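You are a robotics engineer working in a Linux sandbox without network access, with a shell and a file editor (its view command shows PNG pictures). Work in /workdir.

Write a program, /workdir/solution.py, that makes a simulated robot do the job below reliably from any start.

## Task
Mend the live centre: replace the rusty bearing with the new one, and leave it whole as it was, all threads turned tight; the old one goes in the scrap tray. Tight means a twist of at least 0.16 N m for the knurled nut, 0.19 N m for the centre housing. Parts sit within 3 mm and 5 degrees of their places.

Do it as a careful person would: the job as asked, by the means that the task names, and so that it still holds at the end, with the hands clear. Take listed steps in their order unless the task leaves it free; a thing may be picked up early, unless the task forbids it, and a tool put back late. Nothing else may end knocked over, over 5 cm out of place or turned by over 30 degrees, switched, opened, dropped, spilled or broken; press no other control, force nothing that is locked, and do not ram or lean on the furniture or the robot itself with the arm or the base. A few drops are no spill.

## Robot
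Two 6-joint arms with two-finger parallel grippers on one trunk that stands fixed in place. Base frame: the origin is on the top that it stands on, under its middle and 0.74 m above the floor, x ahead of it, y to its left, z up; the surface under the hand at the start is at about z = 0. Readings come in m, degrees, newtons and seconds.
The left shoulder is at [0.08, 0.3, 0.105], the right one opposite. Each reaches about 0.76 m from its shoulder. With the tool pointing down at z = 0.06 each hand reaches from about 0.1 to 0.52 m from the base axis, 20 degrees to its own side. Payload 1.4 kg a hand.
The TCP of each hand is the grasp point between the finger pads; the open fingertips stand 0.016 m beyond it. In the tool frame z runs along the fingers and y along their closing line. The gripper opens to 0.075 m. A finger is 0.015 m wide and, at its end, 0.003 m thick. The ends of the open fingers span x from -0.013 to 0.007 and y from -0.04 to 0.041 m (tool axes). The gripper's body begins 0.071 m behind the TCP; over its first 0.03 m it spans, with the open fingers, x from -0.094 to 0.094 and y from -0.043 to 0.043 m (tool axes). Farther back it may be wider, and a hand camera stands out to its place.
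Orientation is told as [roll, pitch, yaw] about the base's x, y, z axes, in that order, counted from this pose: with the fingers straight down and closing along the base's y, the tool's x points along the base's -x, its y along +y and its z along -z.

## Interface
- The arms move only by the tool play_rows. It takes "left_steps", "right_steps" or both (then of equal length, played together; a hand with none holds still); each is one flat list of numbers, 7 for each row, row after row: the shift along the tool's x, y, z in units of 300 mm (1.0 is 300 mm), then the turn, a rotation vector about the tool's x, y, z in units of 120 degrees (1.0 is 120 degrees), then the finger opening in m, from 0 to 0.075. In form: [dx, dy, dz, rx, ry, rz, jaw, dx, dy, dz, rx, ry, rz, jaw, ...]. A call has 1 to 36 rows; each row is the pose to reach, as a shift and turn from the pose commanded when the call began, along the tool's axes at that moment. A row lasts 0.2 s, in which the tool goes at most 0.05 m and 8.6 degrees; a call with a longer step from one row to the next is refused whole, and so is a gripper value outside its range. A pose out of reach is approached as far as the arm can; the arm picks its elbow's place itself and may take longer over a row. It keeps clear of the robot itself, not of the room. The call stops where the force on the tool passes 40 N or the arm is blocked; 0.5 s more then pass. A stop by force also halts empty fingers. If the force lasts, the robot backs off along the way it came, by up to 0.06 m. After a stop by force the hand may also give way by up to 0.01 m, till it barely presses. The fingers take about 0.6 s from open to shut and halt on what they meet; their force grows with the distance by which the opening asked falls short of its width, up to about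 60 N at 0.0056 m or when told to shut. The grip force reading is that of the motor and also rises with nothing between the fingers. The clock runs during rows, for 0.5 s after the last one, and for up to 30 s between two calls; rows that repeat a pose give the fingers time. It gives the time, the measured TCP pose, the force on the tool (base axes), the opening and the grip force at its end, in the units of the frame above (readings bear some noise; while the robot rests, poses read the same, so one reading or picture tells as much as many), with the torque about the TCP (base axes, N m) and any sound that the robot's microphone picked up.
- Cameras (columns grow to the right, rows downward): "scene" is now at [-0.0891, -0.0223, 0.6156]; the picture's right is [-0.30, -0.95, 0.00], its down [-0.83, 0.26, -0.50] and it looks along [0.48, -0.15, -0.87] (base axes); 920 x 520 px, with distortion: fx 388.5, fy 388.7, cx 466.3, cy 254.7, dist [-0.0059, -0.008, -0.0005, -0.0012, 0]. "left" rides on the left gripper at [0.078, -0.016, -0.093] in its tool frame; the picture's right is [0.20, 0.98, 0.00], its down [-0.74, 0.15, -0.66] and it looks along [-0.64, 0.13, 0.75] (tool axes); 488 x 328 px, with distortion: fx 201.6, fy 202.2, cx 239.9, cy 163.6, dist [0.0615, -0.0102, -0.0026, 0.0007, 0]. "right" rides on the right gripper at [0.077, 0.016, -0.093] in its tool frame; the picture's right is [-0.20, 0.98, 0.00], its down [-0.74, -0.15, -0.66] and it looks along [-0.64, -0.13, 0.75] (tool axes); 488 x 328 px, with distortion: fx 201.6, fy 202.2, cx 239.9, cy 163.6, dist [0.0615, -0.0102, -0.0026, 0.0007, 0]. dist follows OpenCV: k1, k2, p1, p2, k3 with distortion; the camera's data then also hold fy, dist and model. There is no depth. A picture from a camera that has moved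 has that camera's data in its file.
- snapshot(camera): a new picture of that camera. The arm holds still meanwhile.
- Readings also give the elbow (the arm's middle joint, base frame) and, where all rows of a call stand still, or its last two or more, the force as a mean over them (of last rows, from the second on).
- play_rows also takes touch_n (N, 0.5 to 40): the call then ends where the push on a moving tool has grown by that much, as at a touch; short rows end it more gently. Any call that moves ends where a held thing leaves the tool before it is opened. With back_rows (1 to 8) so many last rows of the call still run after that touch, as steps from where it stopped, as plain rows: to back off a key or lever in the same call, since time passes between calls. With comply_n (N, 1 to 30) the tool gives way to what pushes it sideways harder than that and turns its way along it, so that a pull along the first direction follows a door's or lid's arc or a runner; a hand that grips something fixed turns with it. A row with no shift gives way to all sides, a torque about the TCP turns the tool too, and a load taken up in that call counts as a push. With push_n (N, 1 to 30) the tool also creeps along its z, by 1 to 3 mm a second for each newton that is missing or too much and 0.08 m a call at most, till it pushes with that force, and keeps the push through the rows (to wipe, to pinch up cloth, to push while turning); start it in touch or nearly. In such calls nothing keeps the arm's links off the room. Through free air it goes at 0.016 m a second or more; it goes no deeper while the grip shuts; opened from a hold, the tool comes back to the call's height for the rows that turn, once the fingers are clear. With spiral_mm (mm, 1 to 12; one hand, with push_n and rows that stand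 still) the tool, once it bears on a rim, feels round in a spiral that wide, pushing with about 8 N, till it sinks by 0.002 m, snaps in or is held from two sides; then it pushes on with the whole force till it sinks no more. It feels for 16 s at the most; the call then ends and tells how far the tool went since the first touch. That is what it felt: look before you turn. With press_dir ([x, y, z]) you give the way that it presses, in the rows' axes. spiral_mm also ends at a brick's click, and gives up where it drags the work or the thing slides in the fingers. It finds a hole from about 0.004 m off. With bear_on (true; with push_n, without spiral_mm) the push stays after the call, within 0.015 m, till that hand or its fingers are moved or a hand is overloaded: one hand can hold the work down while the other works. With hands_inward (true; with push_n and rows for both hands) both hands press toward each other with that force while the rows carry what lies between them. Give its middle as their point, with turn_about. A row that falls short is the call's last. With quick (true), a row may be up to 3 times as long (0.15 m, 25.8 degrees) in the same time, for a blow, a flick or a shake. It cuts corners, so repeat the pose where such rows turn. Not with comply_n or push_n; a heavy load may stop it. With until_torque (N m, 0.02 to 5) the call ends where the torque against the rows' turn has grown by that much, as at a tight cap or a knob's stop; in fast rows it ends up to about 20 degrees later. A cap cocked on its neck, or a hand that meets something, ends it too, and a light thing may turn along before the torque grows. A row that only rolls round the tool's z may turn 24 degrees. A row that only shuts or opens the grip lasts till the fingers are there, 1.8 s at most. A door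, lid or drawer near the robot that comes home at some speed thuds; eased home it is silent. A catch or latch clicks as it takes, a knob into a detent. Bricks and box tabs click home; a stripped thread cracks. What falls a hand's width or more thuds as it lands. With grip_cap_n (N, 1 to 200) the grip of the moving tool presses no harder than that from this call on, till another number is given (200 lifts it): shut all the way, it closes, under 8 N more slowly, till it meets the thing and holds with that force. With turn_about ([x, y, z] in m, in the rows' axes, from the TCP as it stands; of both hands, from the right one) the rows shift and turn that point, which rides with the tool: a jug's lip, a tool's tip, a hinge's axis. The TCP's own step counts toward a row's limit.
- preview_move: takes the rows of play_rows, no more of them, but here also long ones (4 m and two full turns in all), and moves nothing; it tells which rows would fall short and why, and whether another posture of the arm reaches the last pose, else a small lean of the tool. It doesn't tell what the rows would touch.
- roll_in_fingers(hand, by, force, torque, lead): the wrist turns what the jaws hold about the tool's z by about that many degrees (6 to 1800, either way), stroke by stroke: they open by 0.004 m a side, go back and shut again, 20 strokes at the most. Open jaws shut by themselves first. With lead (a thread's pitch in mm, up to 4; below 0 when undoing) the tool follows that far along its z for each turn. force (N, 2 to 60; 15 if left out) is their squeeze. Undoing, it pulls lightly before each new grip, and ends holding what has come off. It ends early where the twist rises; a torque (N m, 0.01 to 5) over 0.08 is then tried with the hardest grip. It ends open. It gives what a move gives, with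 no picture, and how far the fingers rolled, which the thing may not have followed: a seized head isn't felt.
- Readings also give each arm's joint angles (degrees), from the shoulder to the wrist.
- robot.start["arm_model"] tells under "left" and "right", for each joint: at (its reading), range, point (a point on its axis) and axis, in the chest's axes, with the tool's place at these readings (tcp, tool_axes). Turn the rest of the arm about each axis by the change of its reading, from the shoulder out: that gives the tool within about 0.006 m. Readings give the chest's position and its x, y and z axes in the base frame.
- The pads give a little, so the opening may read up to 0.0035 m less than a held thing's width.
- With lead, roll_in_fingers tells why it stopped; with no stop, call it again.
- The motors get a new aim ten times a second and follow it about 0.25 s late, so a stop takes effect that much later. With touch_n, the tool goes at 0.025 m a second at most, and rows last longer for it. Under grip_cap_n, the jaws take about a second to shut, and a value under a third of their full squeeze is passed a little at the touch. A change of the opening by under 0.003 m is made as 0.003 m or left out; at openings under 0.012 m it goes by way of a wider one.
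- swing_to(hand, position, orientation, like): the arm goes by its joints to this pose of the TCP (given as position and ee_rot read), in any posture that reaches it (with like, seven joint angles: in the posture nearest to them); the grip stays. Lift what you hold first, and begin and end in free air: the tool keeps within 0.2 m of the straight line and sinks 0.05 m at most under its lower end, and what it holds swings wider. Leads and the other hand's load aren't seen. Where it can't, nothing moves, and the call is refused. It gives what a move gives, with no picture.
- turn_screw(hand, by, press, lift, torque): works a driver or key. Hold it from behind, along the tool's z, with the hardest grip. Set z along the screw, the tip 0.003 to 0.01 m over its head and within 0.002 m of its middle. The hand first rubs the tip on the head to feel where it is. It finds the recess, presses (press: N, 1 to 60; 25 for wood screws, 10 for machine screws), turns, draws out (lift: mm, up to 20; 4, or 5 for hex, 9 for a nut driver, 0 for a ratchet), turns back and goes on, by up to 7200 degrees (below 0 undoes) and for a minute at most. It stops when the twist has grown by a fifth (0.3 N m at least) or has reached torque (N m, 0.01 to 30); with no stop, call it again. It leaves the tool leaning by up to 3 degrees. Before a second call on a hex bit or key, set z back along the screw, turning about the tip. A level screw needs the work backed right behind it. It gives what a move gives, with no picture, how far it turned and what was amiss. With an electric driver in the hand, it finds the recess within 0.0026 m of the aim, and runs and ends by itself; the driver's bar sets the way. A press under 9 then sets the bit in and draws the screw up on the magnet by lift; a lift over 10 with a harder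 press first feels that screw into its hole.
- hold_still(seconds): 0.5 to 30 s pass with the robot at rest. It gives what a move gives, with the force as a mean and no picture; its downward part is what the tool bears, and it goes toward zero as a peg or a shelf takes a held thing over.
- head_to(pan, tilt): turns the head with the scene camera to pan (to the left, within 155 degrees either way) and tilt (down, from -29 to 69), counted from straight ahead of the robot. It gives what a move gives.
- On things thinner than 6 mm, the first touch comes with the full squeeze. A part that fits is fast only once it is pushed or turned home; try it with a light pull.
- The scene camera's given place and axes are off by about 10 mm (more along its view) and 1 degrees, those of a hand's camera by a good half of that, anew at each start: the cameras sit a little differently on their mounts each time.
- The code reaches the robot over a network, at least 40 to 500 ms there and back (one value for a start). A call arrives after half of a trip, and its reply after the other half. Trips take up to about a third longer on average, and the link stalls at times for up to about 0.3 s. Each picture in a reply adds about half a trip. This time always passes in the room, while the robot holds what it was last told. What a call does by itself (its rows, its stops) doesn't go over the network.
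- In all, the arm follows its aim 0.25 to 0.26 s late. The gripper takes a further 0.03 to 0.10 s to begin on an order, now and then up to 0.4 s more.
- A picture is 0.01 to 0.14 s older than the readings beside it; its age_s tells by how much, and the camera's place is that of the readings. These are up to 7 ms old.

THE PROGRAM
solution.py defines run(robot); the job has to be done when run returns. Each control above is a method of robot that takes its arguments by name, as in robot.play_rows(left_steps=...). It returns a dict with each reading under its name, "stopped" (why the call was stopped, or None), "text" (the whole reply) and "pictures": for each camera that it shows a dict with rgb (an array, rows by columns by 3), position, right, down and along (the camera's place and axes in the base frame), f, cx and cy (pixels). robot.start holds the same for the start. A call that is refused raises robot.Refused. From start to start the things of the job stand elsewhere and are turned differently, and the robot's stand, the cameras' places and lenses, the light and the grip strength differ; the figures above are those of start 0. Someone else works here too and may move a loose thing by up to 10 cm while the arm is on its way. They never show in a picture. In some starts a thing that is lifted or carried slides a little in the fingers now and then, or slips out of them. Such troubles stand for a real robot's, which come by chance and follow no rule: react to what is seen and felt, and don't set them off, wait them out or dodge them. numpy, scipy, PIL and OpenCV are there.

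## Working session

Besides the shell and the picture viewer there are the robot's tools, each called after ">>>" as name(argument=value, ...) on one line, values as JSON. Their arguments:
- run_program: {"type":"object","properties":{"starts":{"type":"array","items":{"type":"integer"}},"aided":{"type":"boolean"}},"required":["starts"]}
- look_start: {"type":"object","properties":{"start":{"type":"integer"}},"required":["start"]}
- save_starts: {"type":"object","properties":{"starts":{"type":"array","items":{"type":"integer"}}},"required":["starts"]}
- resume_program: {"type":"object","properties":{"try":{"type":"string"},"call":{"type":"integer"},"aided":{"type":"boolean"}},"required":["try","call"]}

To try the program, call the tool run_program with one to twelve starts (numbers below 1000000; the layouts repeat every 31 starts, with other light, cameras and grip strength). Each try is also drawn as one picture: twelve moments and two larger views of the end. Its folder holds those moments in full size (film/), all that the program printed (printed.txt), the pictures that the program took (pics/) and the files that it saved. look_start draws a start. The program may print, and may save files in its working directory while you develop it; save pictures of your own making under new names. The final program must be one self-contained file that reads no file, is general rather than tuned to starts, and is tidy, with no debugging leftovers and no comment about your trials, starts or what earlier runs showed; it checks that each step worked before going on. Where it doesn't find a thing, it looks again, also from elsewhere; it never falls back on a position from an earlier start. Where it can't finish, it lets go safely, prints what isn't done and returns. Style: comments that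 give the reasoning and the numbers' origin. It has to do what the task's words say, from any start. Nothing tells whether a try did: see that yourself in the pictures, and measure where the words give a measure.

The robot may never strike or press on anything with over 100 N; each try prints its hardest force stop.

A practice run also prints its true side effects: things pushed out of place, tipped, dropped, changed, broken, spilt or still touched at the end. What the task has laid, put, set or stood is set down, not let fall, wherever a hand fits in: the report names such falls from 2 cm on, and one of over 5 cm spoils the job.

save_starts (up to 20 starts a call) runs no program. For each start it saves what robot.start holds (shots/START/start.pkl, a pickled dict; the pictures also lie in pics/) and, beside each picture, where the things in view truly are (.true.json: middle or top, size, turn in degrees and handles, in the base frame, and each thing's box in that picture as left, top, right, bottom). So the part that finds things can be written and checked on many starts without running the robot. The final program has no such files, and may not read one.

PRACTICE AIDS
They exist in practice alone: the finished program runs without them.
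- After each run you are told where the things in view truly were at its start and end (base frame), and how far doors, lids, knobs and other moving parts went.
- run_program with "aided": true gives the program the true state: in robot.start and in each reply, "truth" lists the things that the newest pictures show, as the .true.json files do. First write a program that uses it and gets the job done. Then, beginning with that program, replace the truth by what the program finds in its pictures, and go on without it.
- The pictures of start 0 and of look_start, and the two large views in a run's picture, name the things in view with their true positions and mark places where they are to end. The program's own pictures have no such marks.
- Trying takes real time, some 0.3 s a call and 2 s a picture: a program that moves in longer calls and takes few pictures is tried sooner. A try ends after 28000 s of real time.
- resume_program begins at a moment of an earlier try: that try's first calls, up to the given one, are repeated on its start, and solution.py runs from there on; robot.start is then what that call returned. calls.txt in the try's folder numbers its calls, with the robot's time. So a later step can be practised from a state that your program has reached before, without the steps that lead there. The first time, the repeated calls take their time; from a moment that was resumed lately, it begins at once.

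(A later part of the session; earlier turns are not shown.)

```bash
cd /workdir && cat dev/src/f_bench.py
```

```text
from e_things import *


# ---------------------------------------------------------------- the bench: where things are

TIPS_POINT = np.array([-0.001, 0, TIP])     # between the fingertips, in the tool frame
TCP = np.zeros(3)
TILTS = (0, -10, 10, -20, 20, -30, 30)
SURE = 0.5                                  # the least merit of a match that is believed


class Bench:
    """Knows what stands where, looks for things, and takes the arms past them."""

    def __init__(self, robot):
        self.robot = robot
        self.arms = [Arm(robot, side) for side in ("left", "right")]
        self.parts = parts()
        self.housing, self.nut, *self.rings, self.rusty, self.new = self.parts
        self.fixture = self.tray = self.leaflet = None      # [x, y, z, yaw]
        self.arm = self.helper = self.free = self.wall = None
        self.stowed = set()

    # -- obstacles and ways

    def other(self, arm):
        return self.arms[arm is self.arms[0]]

    def blocks(self, arm, without=()):
        other = self.other(arm)
        found = [*MAST, *(block(a.base, FOOT, 0, FOOT_TOP) for a in self.arms),
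                 block(other.base - [0.06, 0], (0.06, 0), 0.065 + arm.berth, 0.7),                 # the folded arm
                 block(other.base + [0.1, 0], (0.12, 0), 0.09, 0.7, bottom=0.35),
                 block(self.fixture, PLATE, 0, PLATE_TOP, self.fixture[3]),
                 block(self.fixture, CLAMP, 0, CLAMP_TOP, self.fixture[3]),
                 block(self.leaflet, LEAFLET, 0, LEAFLET_TOP, self.leaflet[3], LEAFLET_LEAN), self.wall]
        if self.tray is not None and "tray" not in without:
            found.append(block(self.tray, TRAY, 0, TRAY_TOP, self.tray[3]))
        if "shaft" not in without:
            found += [block(self.fixture, radius=0.022, top=0.052), block(self.fixture, radius=BORE, top=SHAFT_TOP)]
        for part in self.parts:
            at = self.place_of(part)
            if at is not None and part not in without and not (part.mounted and "shaft" in without):
                found += part.blocks(at)
        return found

    def place_of(self, part):
        if any(arm.held is part for arm in self.arms):
            return None
        return self.on_axis(part.seat + part.turned * PITCH) if part.mounted else part.spot

    def on_axis(self, z):
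        return np.r_[self.fixture[:2], z]

    def stance(self, arm, points, in_tool, without=(), **options):
        yaw, tilt, room = stances(arm, np.array(points), in_tool, self.blocks(arm, without), **options)
        say(f"  stance yaw_rel {wrap(yaw-arm.bearing_to(np.array(points[0]))):.0f} tilt {tilt:.0f} room {room*1000:.0f}")  #DEV
        if room < 0:
            raise Trouble("the hand has no room there")
        return yaw, tilt

    def go(self, arm, pose, **options):
        """Takes one arm to a pose, once the other is out of its way."""
        self.stow(self.other(arm))
        self.stowed.discard(arm)
        self.travel(arm, pose, **options)

    def travel(self, arm, pose, **options):
        heavy = arm.held is self.housing    # it would swing in the fingers if it were tipped or hurried
        arm.follow(route(arm, pose, self.blocks(arm), 0.6 if heavy else 1.0, heavy), **options)
        self.check_hold(arm)
        if norm(arm.pose[:3] - pose[:3]) > 0.015:
            raise Trouble("the arm was stopped on its way")

    def check_hold(self, arm):
        if arm.held and not arm.has(arm.held):
            raise Trouble(f"the {arm.held.name} slipped out")

    def stow(self, *arms):
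        """Folds arms up and back, over their own feet and out of the head camera's view."""
        for arm in (a for a in arms if a not in self.stowed):
            # Never turned outward: there it would hide the table, or meet a wall.
            inward = -np.sign(arm.base[1])
            bearing = inward * np.clip(inward * arm.bearing_to(arm.pose), 0, 15)
            self.travel(arm, np.r_[arm.base + 0.22 * about(2, bearing)[:2, 0], 0.41, bearing, 65], jaw=min(arm.jaw, 0.04), rest=1)
            self.stowed.add(arm)

    # -- pictures

    def head_view(self, picture):
        """The robot's own feet show how the head camera truly sits."""
        view = View(picture)
        view.learn_table(np.vstack([circle(r, 0, 25, -110, 110) for r in (0.07, 0.085, 0.1)]))     # round the mast
        for arm in self.arms:
            for centre, radius in zip(*body(arm, arm.q)):
                view.hide(apply(inverse(view.frame), centre + 0.7 * radius * lattice(*[[-1, 1]] * 3)))
        told = view.frame
        feet = match(view, Shape(feet_outline), lambda x: inverse(told @ nudge(x)), np.zeros(6),
                     [0.008, 0.008, 0.014, 0.014, 0.014, 0.014], gap=4, tries=2500)
        say("  feet", feet)  #DEV
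        if feet.merit > SURE:
            view.frame = told @ nudge(feet.values)
        keep_view(view, "head")  #DEV
        return view

    def head_look(self, pan=0):
        self.robot.head_to(pan=pan, tilt=62)
        return self.head_view(self.robot.snapshot(camera="scene")["pictures"]["scene"])

    def survey(self):
        """A head picture of the whole table."""
        self.stow(*self.arms)
        return self.head_look()

    def look(self, arm):
        picture = self.robot.snapshot(camera=arm.side)["pictures"][arm.side]
        view = View(picture)
        # The joints may have crept since the last reply; the picture tells where they stood.
        arm.q = arm.chain.joints(view.frame @ inverse(arm.told_camera))
        view.frame, to_camera = arm.tool @ arm.camera, inverse(arm.camera)
        for side in (-1, 1):
            for hull in FINGER_HULLS:
                view.hide(apply(to_camera, finger_points(arm.opening, side, hull)))
        view.learn_table(self.free[norm(self.free - view.frame[:3, 3]).argsort()], arm.table)
        arm.table = view.table
        keep_view(view, arm.side)  #DEV
        return view

    def find_camera(self, arm, picture, opening):
        """The fingers' outline shows how the hand camera truly sits on the gripper."""
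        view, edges = View(picture), fingers_outline(opening)
        told = arm.told_camera = inverse(arm.chain.forward(arm.q)) @ view.frame
        fingers = match(view, Shape(lambda eye: edges), lambda x: inverse(told @ nudge(x)), np.zeros(6),
                        [0.004, 0.004, 0.008, 0.006, 0.006, 0.006], gap=4, tries=3000)
        say("  fingers", arm.side, fingers)  #DEV
        arm.camera, arm.table = told @ nudge(fingers.values), np.median(view.tints, (0, 1))
        return fingers.outline > 0.7

    def sight_fixture(self, arm):
        """Looks, and corrects the arm's joint offsets by where the fixture shows."""
        view = self.look(arm)
        clear = view.open.copy()
        if arm.held:
            view.hide(apply(inverse(arm.camera) @ arm.grasp, np.r_[circle(arm.held.radius, 0, 12), circle(arm.held.radius, arm.held.height, 12)]))
        fixture = frame(self.fixture[:3], about(2, self.fixture[3]))
        for widen in (1, 5):
            doubt = arm.doubt + np.diag((widen * arm.BACKLASH) ** 2)
            seen = match(view, FIXTURE, lambda e: inverse(arm.placed(arm.q, e) @ arm.camera) @ fixture, arm.steady, doubt,
                         gap=4, tries=500 if arm.calibrated and widen == 1 else 3000)
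            if seen.merit > SURE and seen.outline > 0.7:
                before = arm.pose  #DEV
                arm.learn(seen.values, doubt, seen.doubt)
                say("  fixture", str(seen)[:26], arm.error * ([1] * 6 + [1e3] * 3 + [1, 1]), "shift", (arm.pose - before) * [1e3, 1e3, 1e3, 1, 1])  #DEV
                view.frame, view.open = arm.tool @ arm.camera, clear
                return view
            say("  fixture NOT SEEN", seen)  #DEV
        raise Trouble("the fixture does not show in the hand camera")

    def sight_held(self, arm, view):
        """Measures how the held part sits: it may have slid along the pads or swung between them."""
        swing = 0.07 if arm.held is self.housing else 0.02
        seen = match(view, arm.held.shape(ANY), lambda x: inverse(arm.camera) @ arm.grasp @ nudge(x), np.zeros(6),
                     [0.003, 0.0005, 0.002, 0.005, swing, 0.001], tries=1200)
        say("  held", arm.held.name, seen, tint_of(view, arm.held.shape(ANY), inverse(arm.camera) @ arm.grasp @ nudge(seen.values)))  #DEV
        if seen.outline > 0.65:             # its colour says little in the hand's shadow
            arm.grasp = arm.grasp @ nudge(seen.values)
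        say("  grasp", arm.grasp[:3, 3] * 1000, "level at", round(level_tilt(arm), 1))  #DEV
        check_held(arm)  #DEV
        return seen.outline > 0.65

    def sight_mounted(self, part, view, z):
        """The height of a part on the shaft, or None if it does not show about there."""
        seen = match(view, part.shape(ANY, on_shaft=True), standing(view), [*self.on_axis(z), 0], [0.0007, 0.0007, 0.003, 1])
        say("  mounted", part.name, seen, tint_of(view, part.shape(ANY, on_shaft=True), standing(view)(seen.values)))  #DEV
        return seen.values[2] if seen.merit > SURE else None

    # -- finding things

    def map_table(self):
        for arm in self.arms:
            self.find_camera(arm, self.robot.start["pictures"][arm.side], arm.opening)
        # The hands start close to the leaflet, so it is found before they move.
        if not (self.spy_work(self.head_view(self.robot.start["pictures"]["scene"]))
                or any(self.spy_work(self.head_look(pan)) for pan in (0, 25, -25, 50, -50))):
            raise Trouble("the live centre or its leaflet is not to be seen")
        # The plate lies square to the wall, which is somewhere behind the leaflet and both hands.
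        out = about(2, self.fixture[3])[:, 0]
        out = out * np.sign(out @ (self.leaflet[:3] - self.fixture[:3]))
        corners = apply(frame(self.leaflet[:3], about(2, self.leaflet[3])), stack([-LEAFLET[0], LEAFLET[0]], LEAFLET[1] + LEAFLET_HEEL, 0))
        depth = max((corners @ out).max(), *((body(arm, arm.q)[0] @ out).max() + 0.06 for arm in self.arms))
        self.wall = block(out * (depth + 0.5), (0.5, 2), 0, 2, self.fixture[3])
        self.arm, self.helper = sorted(self.arms, key=lambda arm: norm(arm.base - self.fixture[:2]))
        view = self.survey()
        self.spy_work(view)
        # Parts are put only where 45 mm round about is bare table.
        spots = lattice(np.arange(-0.15, 0.5, 0.015), np.arange(-0.75, 0.75, 0.015), [0])
        around = np.vstack([circle(r, 0, 12) for r in (0.01, 0.028, 0.045)])
        self.free = spots[view.sample(view.layers[..., 3], view.project(spots[:, None] + around)).min(1) > 0.55]
        self.spy_tray(view)
        self.spy(self.new, view)

    def spy_work(self, view):
        """Finds the fixture and the leaflet, anywhere in front of the robot."""
        places = lattice(np.arange(-0.15, 0.55, 0.008), np.arange(-0.7, 0.7, 0.008), [0], np.arange(0, 180, 15))
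        fixture = sweep(view, FIXTURE, places, [0.004, 0.004, 0.001, 5], gap=2.5)
        places = lattice(np.arange(0.15, 0.65, 0.012), np.arange(-0.5, 0.5, 0.025), [0], np.arange(-170, 11, 4))
        leaflet = sweep(view, LEAFLET_FRONT, places, [0.012, 0.02, 0.001, 3], gap=3.5)
        say("  fixture", fixture, "\n  leaflet", leaflet)  #DEV
        if min(fixture.merit, leaflet.merit) > SURE:
            self.fixture, self.leaflet = fixture.values * [1, 1, 0, 1], leaflet.values * [1, 1, 0, 1]
        return min(fixture.merit, leaflet.merit) > SURE

    def spy_tray(self, view):
        places = lattice(np.arange(-0.1, 0.65, 0.012), np.arange(-0.75, 0.75, 0.012), [0], np.arange(0, 180, 15))
        seen = sweep(view, SCRAP_TRAY, places, [0.008, 0.008, 0.004, 7], gap=4)
        say("  tray", seen)  #DEV
        if seen.colour > 0.55 and seen.outline > 0.4:
            self.tray = seen.values
            return True
        return False

    def spy(self, part, view):
        """Searches all that a picture shows of the table, but for the places of the other parts."""
        places = lattice(np.arange(-0.2, 0.6, 0.004), np.arange(-0.8, 0.8, 0.004), [0], [0])
        places = places[view.shows(view.project(places[:, :3] + part.height / 2 * UP))]
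        for other in self.parts:
            if other is not part and other.spot is not None:
                places = places[norm(places[:, :2] - other.spot[:2]) > 0.02]
        far = view.frame[2, 3] > 0.5
        seen = sweep(view, part.shape(), places, [0.003, 0.003, 0.001, 1], gap=1.5 if far else 2.5)
        say("  spy", part.name, seen, tint_of(view, part.shape(), standing(view)(seen.values)))  #DEV
        if seen.merit > SURE:
            part.spot = seen.values[:3] * [1, 1, 0]
        return seen.merit > SURE

    def search(self, spy, name, near):
        """Looks with the hand from here, with the head, and with the hand from all over the table."""
        print(f"Looking for the {name}.")
        for arm in self.arms:
            if arm not in self.stowed and spy(self.look(arm)):
                return
        if spy(self.survey()):
            return
        posts = lattice(np.arange(-0.08, 0.4, 0.14), np.arange(-0.63, 0.7, 0.14), [0.16])
        posts = posts[norm(posts[:, None] - self.free)[:, :].min(1) < 0.175]
        for post in posts[norm(posts[:, :2] - near[:2]).argsort()][:10]:
            try:
                self.go(self.arm, placing(post, TCP, *self.stance(self.arm, [post], TCP, give=20)), rest=1)
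            except Trouble:
                continue
            if spy(self.look(self.arm)):
                return
        raise Trouble(f"the {name} is not to be found")

    # -- choosing places

    def free_spots(self, arms, apart):
        """Bare spots within reach, and how far each is from where the arms work with ease."""
        spots = self.free
        for arm in arms:
            spots = spots[np.abs(norm(spots[:, :2] - arm.base) - 0.28) < 0.13]
            spots = spots[distances(spots + 0.001 * UP, self.blocks(arm)).min(1) > apart]
        return spots, sum(np.maximum(np.abs(norm(spots[:, :2] - arm.base) - 0.29) - 0.08, 0)
                          + 0.003 * np.maximum(np.abs(arm.bearing_to(spots)) - 80, 0) for arm in arms)

    def ring_spots(self, arms, count=1):
        """The handiest free spots: near the fixture, with room to put a ring and take it again."""
        spots, strain = self.free_spots(arms, 0.045)
        cost = norm(spots - self.fixture[:3]) + 3 * strain
        spots, cost = spots[cost.argsort()][:200], np.sort(cost)[:200]
        room = AMPLE
        for arm in arms:
            yaw, _, spare = stances(arm, spots[:, None] + np.outer([0.002, 0.04], UP), TIPS_POINT, self.blocks(arm), yaws=np.arange(-60, 61, 30)).T
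            room, cost = np.minimum(room, spare), cost + 0.0007 * np.abs(yaw - arm.bearing_to(spots))
        cost += 8 * (AMPLE - room)
        chosen = []
        for k in cost.argsort():
            if len(chosen) < count and room[k] > 0.005 and all(norm(spots[k] - c) > 0.06 for c in chosen):
                chosen.append(spots[k])
        if not chosen:
            raise Trouble("there is no free place on the table")
        return chosen

    def housing_spot(self, arm, tilt):
        """The housing topples at a touch, so it goes where the arm will keep farthest from it."""
        held, arm.held = arm.held, None
        ends = self.ring_spots([arm], 7) + [p[:3] for p in (self.tray, self.new.spot) if p is not None]
        ways = np.linspace(self.on_axis(0.16), np.array(ends) + 0.02 * UP, 6)
        poses = stack(*np.moveaxis(ways, -1, 0), arm.bearing_to(ways), 0).reshape(-1, 5)
        swing = stack(*self.on_axis(0.13), arm.bearing_to(self.fixture) + np.linspace(-120, 120, 12), 0)
        centres, radii = body(arm, arm.chain.joints(tool_frame(np.r_[poses, swing])))
        arm.held = held
        spots, strain = self.free_spots([arm], 0.07)
        spare = np.array([(distances(centres, self.housing.blocks(spot)).min(-1) - radii).min(-1) for spot in spots]).clip(max=0.07)
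        room = stances(arm, spots[:, None] + np.outer([0, 0.06], UP), arm.grasp[:3, 3], self.blocks(arm), tilts=(tilt,), yaws=np.arange(-40, 41, 20))[:, 2]
        score = 3 * room.clip(max=0.02) + spare.min(1) + 2 * spare.mean(1) - 0.04 * norm(spots - self.fixture[:3]) - 0.3 * strain
        if not len(spots) or room[score.argmax()] < 0:
            raise Trouble("there is no free place for the housing")
        say("  housing spot", spots[score.argmax()], room[score.argmax()], spare[score.argmax()].min())  #DEV
        return spots[score.argmax()]


def level_tilt(arm):
    """The tilt of the tool at which the held part is level."""
    return float(atand(-arm.grasp[0, 2], -arm.grasp[2, 2]))
```

```bash
cd /workdir && cat dev/src/g_job.py
```

```text
from f_bench import *


# ---------------------------------------------------------------- the job

RING_GRIP, HARD_GRIP = 20, 200              # N; 200 lifts the cap
HOUSING_TILT = 35                           # only tilted so far can the hand lift it over the nut
SHANK_HOLD = 0.119                          # the TCP over the housing's rim, when carrying it
# The pads' friction is about 0.38, so a grip of F slips at a twist of 0.76 F r.  The twist reads
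# up to 0.1 N m too high from the wrist's friction; a reading of TIGHT is thus 0.25 N m or more.
SLIP_TWIST, AT_SEAT, TIGHT = 0.40, 0.26, 0.35


class Job(Bench):

    def mend(self):
        self.map_table()
        self.calibrate(self.arm)
        for part in (self.housing, self.nut, *self.rings):
            self.carry(part, self.park)
        self.carry(self.rusty, self.scrap)
        for part in (self.new, *self.rings[::-1], self.nut, self.housing):
            self.carry(part, self.mount)
        self.stow(*self.arms)

    def calibrate(self, arm):
        """The first look at the fixture is from beside it, as the hand may still be 2 cm off."""
        foot, ahead = self.on_axis(PLATE_TOP), np.array([-0.065, 0, 0.175])
        for yaws in (np.arange(-90, 91, 10), np.arange(30, 111, 10), np.arange(-110, -29, 10)):
            try:
                self.go(arm, placing(foot, ahead, *self.stance(arm, [foot], ahead, tilts=(10, 0, 20, 30), yaws=yaws, give=15)), rest=1)
                return self.sight_fixture(arm)
            except Trouble as trouble:
                print(f"Looking again: {trouble}.")
        raise Trouble("the hand camera does not find the fixture")

    def carry(self, part, put):
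        """Takes a part from wherever it is and puts it; after any mishap it starts from what it finds."""
        mishap = False
        for _ in range(12):
            say(f"=== {part.name}: {put.__name__}")  #DEV
            try:
                if mishap:
                    mishap = False
                    self.recover()
                arm = self.scrapper() if put == self.scrap else self.arm
                if put == self.mount and part.mounted:
                    return self.tighten(part) if part.turns else None
                if arm.held is part:
                    put(arm, part)
                    if put != self.mount:
                        return
                elif self.other(arm).held is part:
                    self.park(self.other(arm), part, arm)
                elif part.mounted:
                    self.take_off(part)
                elif part is self.housing:
                    self.take_up_housing()
                else:
                    self.take_up(part, arm)
            except (Trouble, self.robot.Refused) as trouble:
                print(f"{part.name.capitalize()}: {trouble}; trying again.")
                mishap = True
        raise Trouble(f"the {part.name} would not go where it belongs")

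    def reaches(self, arm, point, without):
        """The room that a nearly upright hand has at this point of the table."""
        points = point + np.outer([0.002, 0.04], UP)
        return stances(arm, points, TIPS_POINT, self.blocks(arm, without), tilts=TILTS[:5])[2]

    def scrapper(self):
        if self.tray is None:
            return self.arm
        return max((self.arm, self.helper), key=lambda arm: min(self.reaches(arm, self.tray[:3] + 0.07 * UP, ["tray"]), 0.02))

    def recover(self):
        """Draws the hands up and out of the work, and notes where a lost part may be."""
        for arm in (a for a in self.arms if a not in self.stowed):
            here, lost = arm.pose, arm.held if arm.held and not arm.has(arm.held) else None
            over_shaft = norm(here[:2] - self.fixture[:2]) < 0.03
            arm.whim = RANDOM.uniform(-35, 35)      # the next try is not to be the same as this one
            if lost:
                arm.held, lost.spot = None, here[:3] * [1, 1, 0]
            if not arm.held and arm.jaw < 0.045:
                arm.grip(0.055, load=0)
            clear = 0.265 if arm.held is self.housing else 0.235 if self.housing.mounted or lost is self.housing else 0.16
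            arm.line(np.r_[here[:2], max(here[2], clear if over_shaft else 0.06), here[3:]], rest=1)
            if lost and over_shaft:         # it is taken to be on the shaft until a look says otherwise
                lost.mounted, lost.turned = True, lost.turns
                lost.mounted = self.sight_mounted(lost, self.calibrate(arm), lost.seat + lost.turns * PITCH) is not None
                lost.spot = None if lost.mounted else lost.spot

    # -- on the table

    def take_up(self, part, wanted):
        """Takes a ring with the wanted arm, or with the other if that gets at it much better."""
        for _ in range(4):
            if part.spot is None:
                self.search(lambda view: self.spy(part, view), part.name, self.fixture)
            arm = max((wanted, self.other(wanted)), key=lambda arm: min(self.reaches(arm, part.spot, [part]), 0.008))
            if not arm.calibrated:
                self.calibrate(arm)
            yaw, tilt = self.stance(arm, part.spot + np.outer([0.002, 0.03], UP), TIPS_POINT, [part], tilts=TILTS)
            self.go(arm, placing(part.spot + 0.03 * UP, TIPS_POINT, yaw, tilt), jaw=part.width + 0.018, rest=1)
            if self.sight_loose(arm, part):
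                break
        else:
            raise Trouble("it is not where it seemed to be")
        # The fingertips go down onto the table, so that they take the ring by its whole height.
        low = placing(part.spot, TIPS_POINT, yaw, tilt)
        arm.settle(moved(low, 0.008 * UP), within=0.002)
        if arm.touch_down(low) > 0.007:
            raise Trouble("a finger came down on something")
        self.take(arm, part, np.r_[part.spot[:2], apply(arm.tool, TIPS_POINT[None])[0, 2] - 0.0005])
        arm.line(moved(arm.pose, 0.03 * UP))
        self.check_hold(arm)

    def sight_loose(self, arm, part):
        """Finds a part under the hand; tells whether it is near enough to take from here."""
        view, expected = self.look(arm), part.spot
        seen = match(view, part.shape(), standing(view), [*expected[:2], 0, 0], [0.007, 0.007, 0.0015, 1], gap=3, tries=1000)
        say("  loose", part.name, seen, "off", (seen.values[:3] - expected) * 1000, tint_of(view, part.shape(), standing(view)(seen.values)))  #DEV
        if seen.merit > SURE:
            part.spot = seen.values[:3]
            return norm(part.spot[:2] - expected[:2]) < 0.012
        self.search(lambda view: self.spy(part, view), part.name, expected)
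        return False

    def take_up_housing(self):
        arm, part = self.arm, self.housing
        for _ in range(4):
            yaw, tilt = self.stance(arm, part.spot + np.outer([SHANK_HOLD, SHANK_HOLD + 0.06], UP), TCP, [part], tilts=(HOUSING_TILT,))
            self.go(arm, placing(part.spot + (part.height + 0.035) * UP, TCP, yaw, 15), jaw=0.06, rest=1)
            if self.sight_loose(arm, part):
                break
        else:
            raise Trouble("it is not where it seemed to be")
        for _ in range(2):
            arm.settle(placing(part.spot + SHANK_HOLD * UP, TCP, yaw, tilt), within=0.0015)
            if not self.sight_loose(arm, part):
                raise Trouble("it is not between the fingers")
            if norm(arm.pose[:2] - part.spot[:2]) < 0.0025:
                break
        self.take(arm, part, part.spot)
        arm.line(moved(arm.pose, 0.04 * UP), step=0.012, load=part.weight, rest=1)
        self.check_hold(arm)

    def take(self, arm, part, at):
        """Shuts the fingers on a part that stands at that place."""
        arm.grip(0.0, grip_cap_n=HARD_GRIP if part is self.housing else RING_GRIP)
        if not arm.has(part):
            raise Trouble(f"the fingers shut to {arm.opening * 1000:.0f} mm, which is not its width")
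        arm.grasp = inverse(arm.tool) @ frame(at, about(2, arm.pose[3]))
        arm.grasp[1, 3] = 0                 # the fingers centre it
        arm.held, part.spot, part.mounted = part, None, False

    def park(self, arm, part, taker=None):
        """Puts a part on the table, where the taker (if it is the other arm) can get at it too."""
        for _ in range(4):
            if part is self.housing:
                spot, tilts = self.housing_spot(arm, level_tilt(arm)), (level_tilt(arm),)
            else:
                spot, tilts = self.ring_spots({arm, taker or arm})[0], (level_tilt(arm), *TILTS)
            yaw, tilt = self.stance(arm, spot + np.outer([0.002, 0.05], UP), arm.grasp[:3, 3], tilts=tilts)
            self.go(arm, placing(spot + 0.03 * UP, arm.grasp[:3, 3], yaw, tilt), rest=1)
            view = self.look(arm)
            self.sight_held(arm, view)
            if part is self.housing:
                tilt = level_tilt(arm)
                break
            pixels = view.project(spot + np.r_[circle(0.008, 0, 8), circle(0.018, 0, 16)])
            say("  bare", view.sample(view.layers[..., 3], pixels).mean())  #DEV
            if view.sample(view.layers[..., 3], pixels).mean() > 0.5:
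                break
            self.free = self.free[norm(self.free - spot) > 0.05]        # something has been put there
        self.set_down(arm, part, spot, yaw, tilt)

    def scrap(self, arm, part):
        for _ in range(4):
            if self.tray is None:
                self.search(self.spy_tray, "scrap tray", self.fixture)
            floor = self.tray[:3] + TRAY_FLOOR * UP
            yaw, tilt = self.stance(arm, floor + np.outer([0.005, 0.11], UP), arm.grasp[:3, 3], ["tray"], tilts=(level_tilt(arm), *TILTS))
            self.go(arm, placing(floor + 0.11 * UP, arm.grasp[:3, 3], yaw, tilt), rest=1)
            expected, view = self.tray, self.look(arm)
            if not self.spy_tray(view):
                self.search(self.spy_tray, "scrap tray", expected)
            elif norm(self.tray[:2] - expected[:2]) < 0.02:
                return self.set_down(arm, part, self.tray[:3] + TRAY_FLOOR * UP, yaw, tilt)
        raise Trouble("the tray is not where it seemed to be")

    def set_down(self, arm, part, spot, yaw, tilt):
        askew = part.radius * abs(sind(tilt - level_tilt(arm)))
        low = placing(spot + askew * UP, arm.grasp[:3, 3], yaw, tilt)
        if arm.pose[2] - low[2] > 0.04 or part is self.housing:
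            arm.line(moved(low, 0.012 * UP), rest=1)
        over = arm.touch_down(low, 0.022)
        self.check_hold(arm)
        if over > 0.012:
            raise Trouble("it came down on something")
        part.spot = (arm.tool @ arm.grasp)[:3, 3] - askew * UP
        if part is self.rusty:              # fingers that open on the tray's floor would drag it
            arm.line(moved(arm.pose, 0.002 * UP), rest=1)
        self.let_go(arm, part.height + 0.035 - SHANK_HOLD if part is self.housing else 0.035)

    def let_go(self, arm, rise):
        part, arm.held = arm.held, None
        arm.grip(part.width + (0.035 if part is self.housing else 0.014), load=0)
        arm.line(moved(arm.pose, rise * UP))

    # -- on the shaft

    def over_shaft(self, part):
        """The pose from which the fingers go straight down round a part on the shaft."""
        arm = self.arm
        if part is self.housing:
            heights = part.seat + SHANK_HOLD + np.array([0, 0.1])
            yaw, _ = self.stance(arm, [self.on_axis(z) for z in heights], TCP, ["shaft"], tilts=(HOUSING_TILT,))
            return np.r_[self.on_axis(0.237), yaw, 15]
        yaw, tilt = self.stance(arm, [self.on_axis(part.seat), self.on_axis(0.135)], TIPS_POINT, ["shaft"], give=5)
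        return placing(self.on_axis(0.142), TIPS_POINT, yaw, tilt)

    def take_off(self, part):
        arm, above = self.arm, self.over_shaft(part)
        self.go(arm, above, jaw=0.06 if part is self.housing else 0.05)
        raise_by = 0.0
        for _ in range(6):
            if part.turned < part.turns:
                self.unscrew(part)
            at = self.on_axis(part.seat + part.turned * PITCH)
            if part is self.housing:
                hold = placing(at + SHANK_HOLD * UP, TCP, above[3], HOUSING_TILT)
            else:                           # the tips stay just clear of the ring below, which may be wider
                hold = placing(at + (0.0025 + raise_by) * UP, TIPS_POINT, *above[3:])
            arm.line(hold, jaw=max(arm.jaw, 0.05), rest=1)
            if part is not self.housing:
                self.sight_mounted(part, self.sight_fixture(arm), at[2])
            arm.settle(hold)
            try:
                self.take(arm, part, at)
            except Trouble:                 # too wide is the ring below, too narrow the bare shaft
                raise_by += 0.002 if arm.opening > part.width else -0.002
                arm.grip(0.05)
                continue
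            # A thread catches again at the least turn forward, so it is turned back as it is lifted.
            lifted = moved(hold, 0.009 * UP, yaw=15 if part.turns else 0)
            arm.line(lifted, step=0.003, load=part.weight, rest=1)
            self.check_hold(arm)
            if lifted[2] - arm.pose[2] < 0.005:
                break
            arm.held, part.mounted, part.turned = None, True, max(part.turns - 0.5, 0)
            arm.grip(0.05, load=0)
        else:
            raise Trouble("it does not come off")
        arm.line(placing(self.on_axis(SHAFT_TOP + 0.014), arm.grasp[:3, 3], *lifted[3:]), step=0.015)
        self.check_hold(arm)

    def mount(self, arm, part):
        top = SHAFT_TOP + 0.001             # the nut stands a little over the shaft
        seat = part.seat + part.turns * PITCH
        # Where it strikes the shaft's end, the next tries go round about what the camera says.
        for aside in [np.zeros(3)] * 2 + list(circle(0.004 if part is self.housing else 0.002, 0, 5)):
            for _ in range(3):
                tilt = level_tilt(arm) if abs(level_tilt(arm)) > 2 else 0
                try:
                    yaw, tilt = self.stance(arm, [self.on_axis(seat), self.on_axis(top + 0.008)], arm.grasp[:3, 3], ["shaft"], tilts=(tilt,), give=4)
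                except Trouble:             # it sits too askew in the fingers: take it afresh
                    return self.park(arm, part)
                above = placing(self.on_axis(top + 0.01), arm.grasp[:3, 3], yaw, tilt)
                if norm(arm.pose[:2] - self.fixture[:2]) > 0.03:
                    self.go(arm, moved(above, 0.004 * UP), rest=1)
                else:
                    arm.line(above, rest=2)
                self.check_hold(arm)
                # With the housing in hand the camera looks over the fixture.
                self.sight_held(arm, self.look(arm) if part is self.housing else self.sight_fixture(arm))
                if norm((arm.tool @ arm.grasp)[:2, 3] - self.fixture[:2]) < 0.004 and abs(level_tilt(arm) - tilt) < 3:
                    break

            def at(z):
                return placing(self.on_axis(z) + aside, arm.grasp[:3, 3], yaw, tilt)

            arm.settle(at(top + 0.005), within=0.0008)
            check_held(arm)  #DEV
            # Short stages keep the push small if it jams: the arm gives about 1 mm for each newton.
            for z in np.arange(top - 0.01, seat + 0.004, -0.022):
                arm.line(at(z), step=0.008, rest=1)
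                self.check_hold(arm)
                say(f"  stage {z:.3f} residual {(arm.pose-at(z))[:3]*1000}")  #DEV
                if arm.pose[2] - at(z)[2] > 0.005:
                    break
            else:
                over = arm.touch_down(at(seat), 0.012)
                self.check_hold(arm)
                if over < 0.005 and (part is not self.nut or self.start_thread(arm, at(seat + over))):
                    break
            print(f"The {part.name} did not go on; trying again.")
            arm.line(moved(at(top + 0.01), yaw=10 if part.turns else 0), step=0.012)
            self.check_hold(arm)
        else:
            raise Trouble("it does not go on the shaft")
        part.mounted, part.turned = True, part.turns
        if part.turns:
            arm.held = None
            arm.grip(part.width + 0.016, load=0)
        else:
            self.let_go(arm, SHAFT_TOP + 0.016 + TIP - arm.pose[2])
            self.sight_mounted(part, self.sight_fixture(arm), seat)  #DEV

    def start_thread(self, arm, seated):
        """Turns the nut forward under a light push; if it has caught, a light pull does not lift it."""
        arm.line(moved(seated, -0.003 * UP, yaw=-45))
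        low = arm.pose
        arm.line(moved(low, 0.007 * UP), rest=1)
        self.check_hold(arm)
        say(f"  pull: rose {(arm.pose[2]-low[2])*1000:.1f}")  #DEV
        return arm.pose[2] - low[2] < 0.004

    # -- threads

    def hold_height(self, part):
        """The TCP's height for turning: low on the housing's shank, on nearly all of the nut."""
        return part.seat + np.clip(part.turned, 0, part.turns) * PITCH + (0.114 if part is self.housing else 0.003 + TIP)

    def swing(self, part):
        """The widest clear range of yaw for turning a part, and the tilt for it."""
        arm, yaws, best = self.arm, np.arange(-125, 126, 5), (0, 0, 0, 0)
        heights = self.hold_height(part) + PITCH * (np.array([[0], [part.turns + 1]]) - part.turned)
        for tilt in (0, 8, 16, 24) if part is self.housing else (0,):
            poses = stack(*self.fixture[:2], heights, arm.bearing_to(self.fixture) + yaws, tilt)
            clear = (clearance(arm, poses, self.blocks(arm, ["shaft"]), give=0.5) > 0.008).all(0)
            for run in np.split(np.arange(len(yaws)), np.flatnonzero(np.diff(clear)) + 1):
                if clear[run[0]]:
                    best = max(best, (yaws[run[-1]] - yaws[run[0]] - 2 * tilt, yaws[run[0]], yaws[run[-1]], tilt))
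        say("  swing", best)  #DEV
        if best[0] < 20:
            raise Trouble("the hand has no room to turn it")
        return best[1:]

    def stroke(self, part, first, last, tilt, grip):
        """Opens, winds to the first yaw, grips and turns to the last; gives the twist at the end."""
        arm, bearing = self.arm, self.arm.bearing_to(self.fixture)

        def rows(a, b):
            n = int(norm((b - a)[3:]) / 23 + norm((b - a)[:3]) / 0.02) + 1
            return a + np.r_[np.arange(1, n), n - 0.25, n][:, None] / n * (b - a)

        here, start = arm.pose, np.r_[self.on_axis(self.hold_height(part)), bearing + first, tilt]
        here[3] = bearing + wrap(here[3] - bearing)
        turns = (last - first - 5 * np.sign(last - first)) / 360       # 5 degrees go in play and wind-up
        part.turned += turns
        back, forth = rows(here, start), rows(start, np.r_[self.on_axis(self.hold_height(part)), bearing + last, tilt])
        done = arm.follow(np.r_[back, forth], jaw=[part.width + 0.016] * len(back) + [0.0] * len(forth), rest=1, grip_cap_n=grip)
        say(f"  stroke turned {part.turned:.2f} twist {arm.twist} lag {arm.aim - arm.q}")  #DEV
        if not done or not arm.has(part):
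            part.turned -= turns
            raise Trouble("the fingers lost it in turning")
        return arm.twist

    def unscrew(self, part):
        arm = self.arm
        arm.line(np.r_[self.on_axis(self.hold_height(part)), arm.pose[3], self.swing(part)[2]], rest=1)
        self.sight_mounted(part, self.sight_fixture(arm), part.seat + part.turned * PITCH)
        low, high, tilt = self.swing(part)
        arm.line(np.r_[self.on_axis(self.hold_height(part)), arm.pose[3], tilt])
        arm.grip(part.width + 0.016)
        slips = 0
        while part.turned < part.turns + 0.2:
            before = part.turned
            if self.stroke(part, low, high, tilt, HARD_GRIP) > TIGHT:    # the fingers slid round it
                part.turned, slips = before, slips + 1
                if slips > 3:
                    raise Trouble("it does not come loose")
        part.turned = part.turns
        arm.grip(part.width + 0.02)
        arm.line(np.r_[arm.pose[:3], arm.bearing_to(self.fixture) + (low + high) / 2, tilt])

    def tighten(self, part):
        """Runs a part down with a grip that slips at a safe twist, until that twist is reached."""
        arm, (low, high, tilt) = self.arm, self.swing(part)
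        grip = SLIP_TWIST / (0.38 * part.width) + 3     # the grip comes out 3 N under its cap
        while self.stroke(part, high, low, tilt, grip) < AT_SEAT:
            if part.turned < -2:
                part.turned = part.turns
                raise Trouble("it turns without getting tight")
        part.turned = 0
        for _ in range(4):
            twist = self.stroke(part, (low + high) / 2 + 25, (low + high) / 2 - 25, tilt, grip)
            if twist > TIGHT:
                break
            grip *= 1.2 if twist > AT_SEAT else 1
        else:
            raise Trouble("it does not get tight")
        part.turned = 0
        arm.follow([arm.pose], jaw=part.width + 0.025, rest=1)
        self.sight_mounted(part, self.sight_fixture(arm), part.seat)
        arm.line(np.r_[self.on_axis(0.237 if part is self.housing else 0.158), arm.pose[3:]])
        print(f"The {part.name} is tight: the wrist read {twist:.2f} N m.")

    def give_up(self, trouble):
        print(f"Not done: {trouble}.")
        for step in (self.recover, lambda: [self.park(arm, arm.held) for arm in self.arms if arm.held], lambda: self.stow(*self.arms)):
            try:
                step()
            except Trouble as further:
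                print(f"In letting go: {further}.")


def run(robot):
    job = Job(robot)
    try:
        job.mend()
        print("The live centre is mended.")
    except Trouble as trouble:
        job.give_up(trouble)
```

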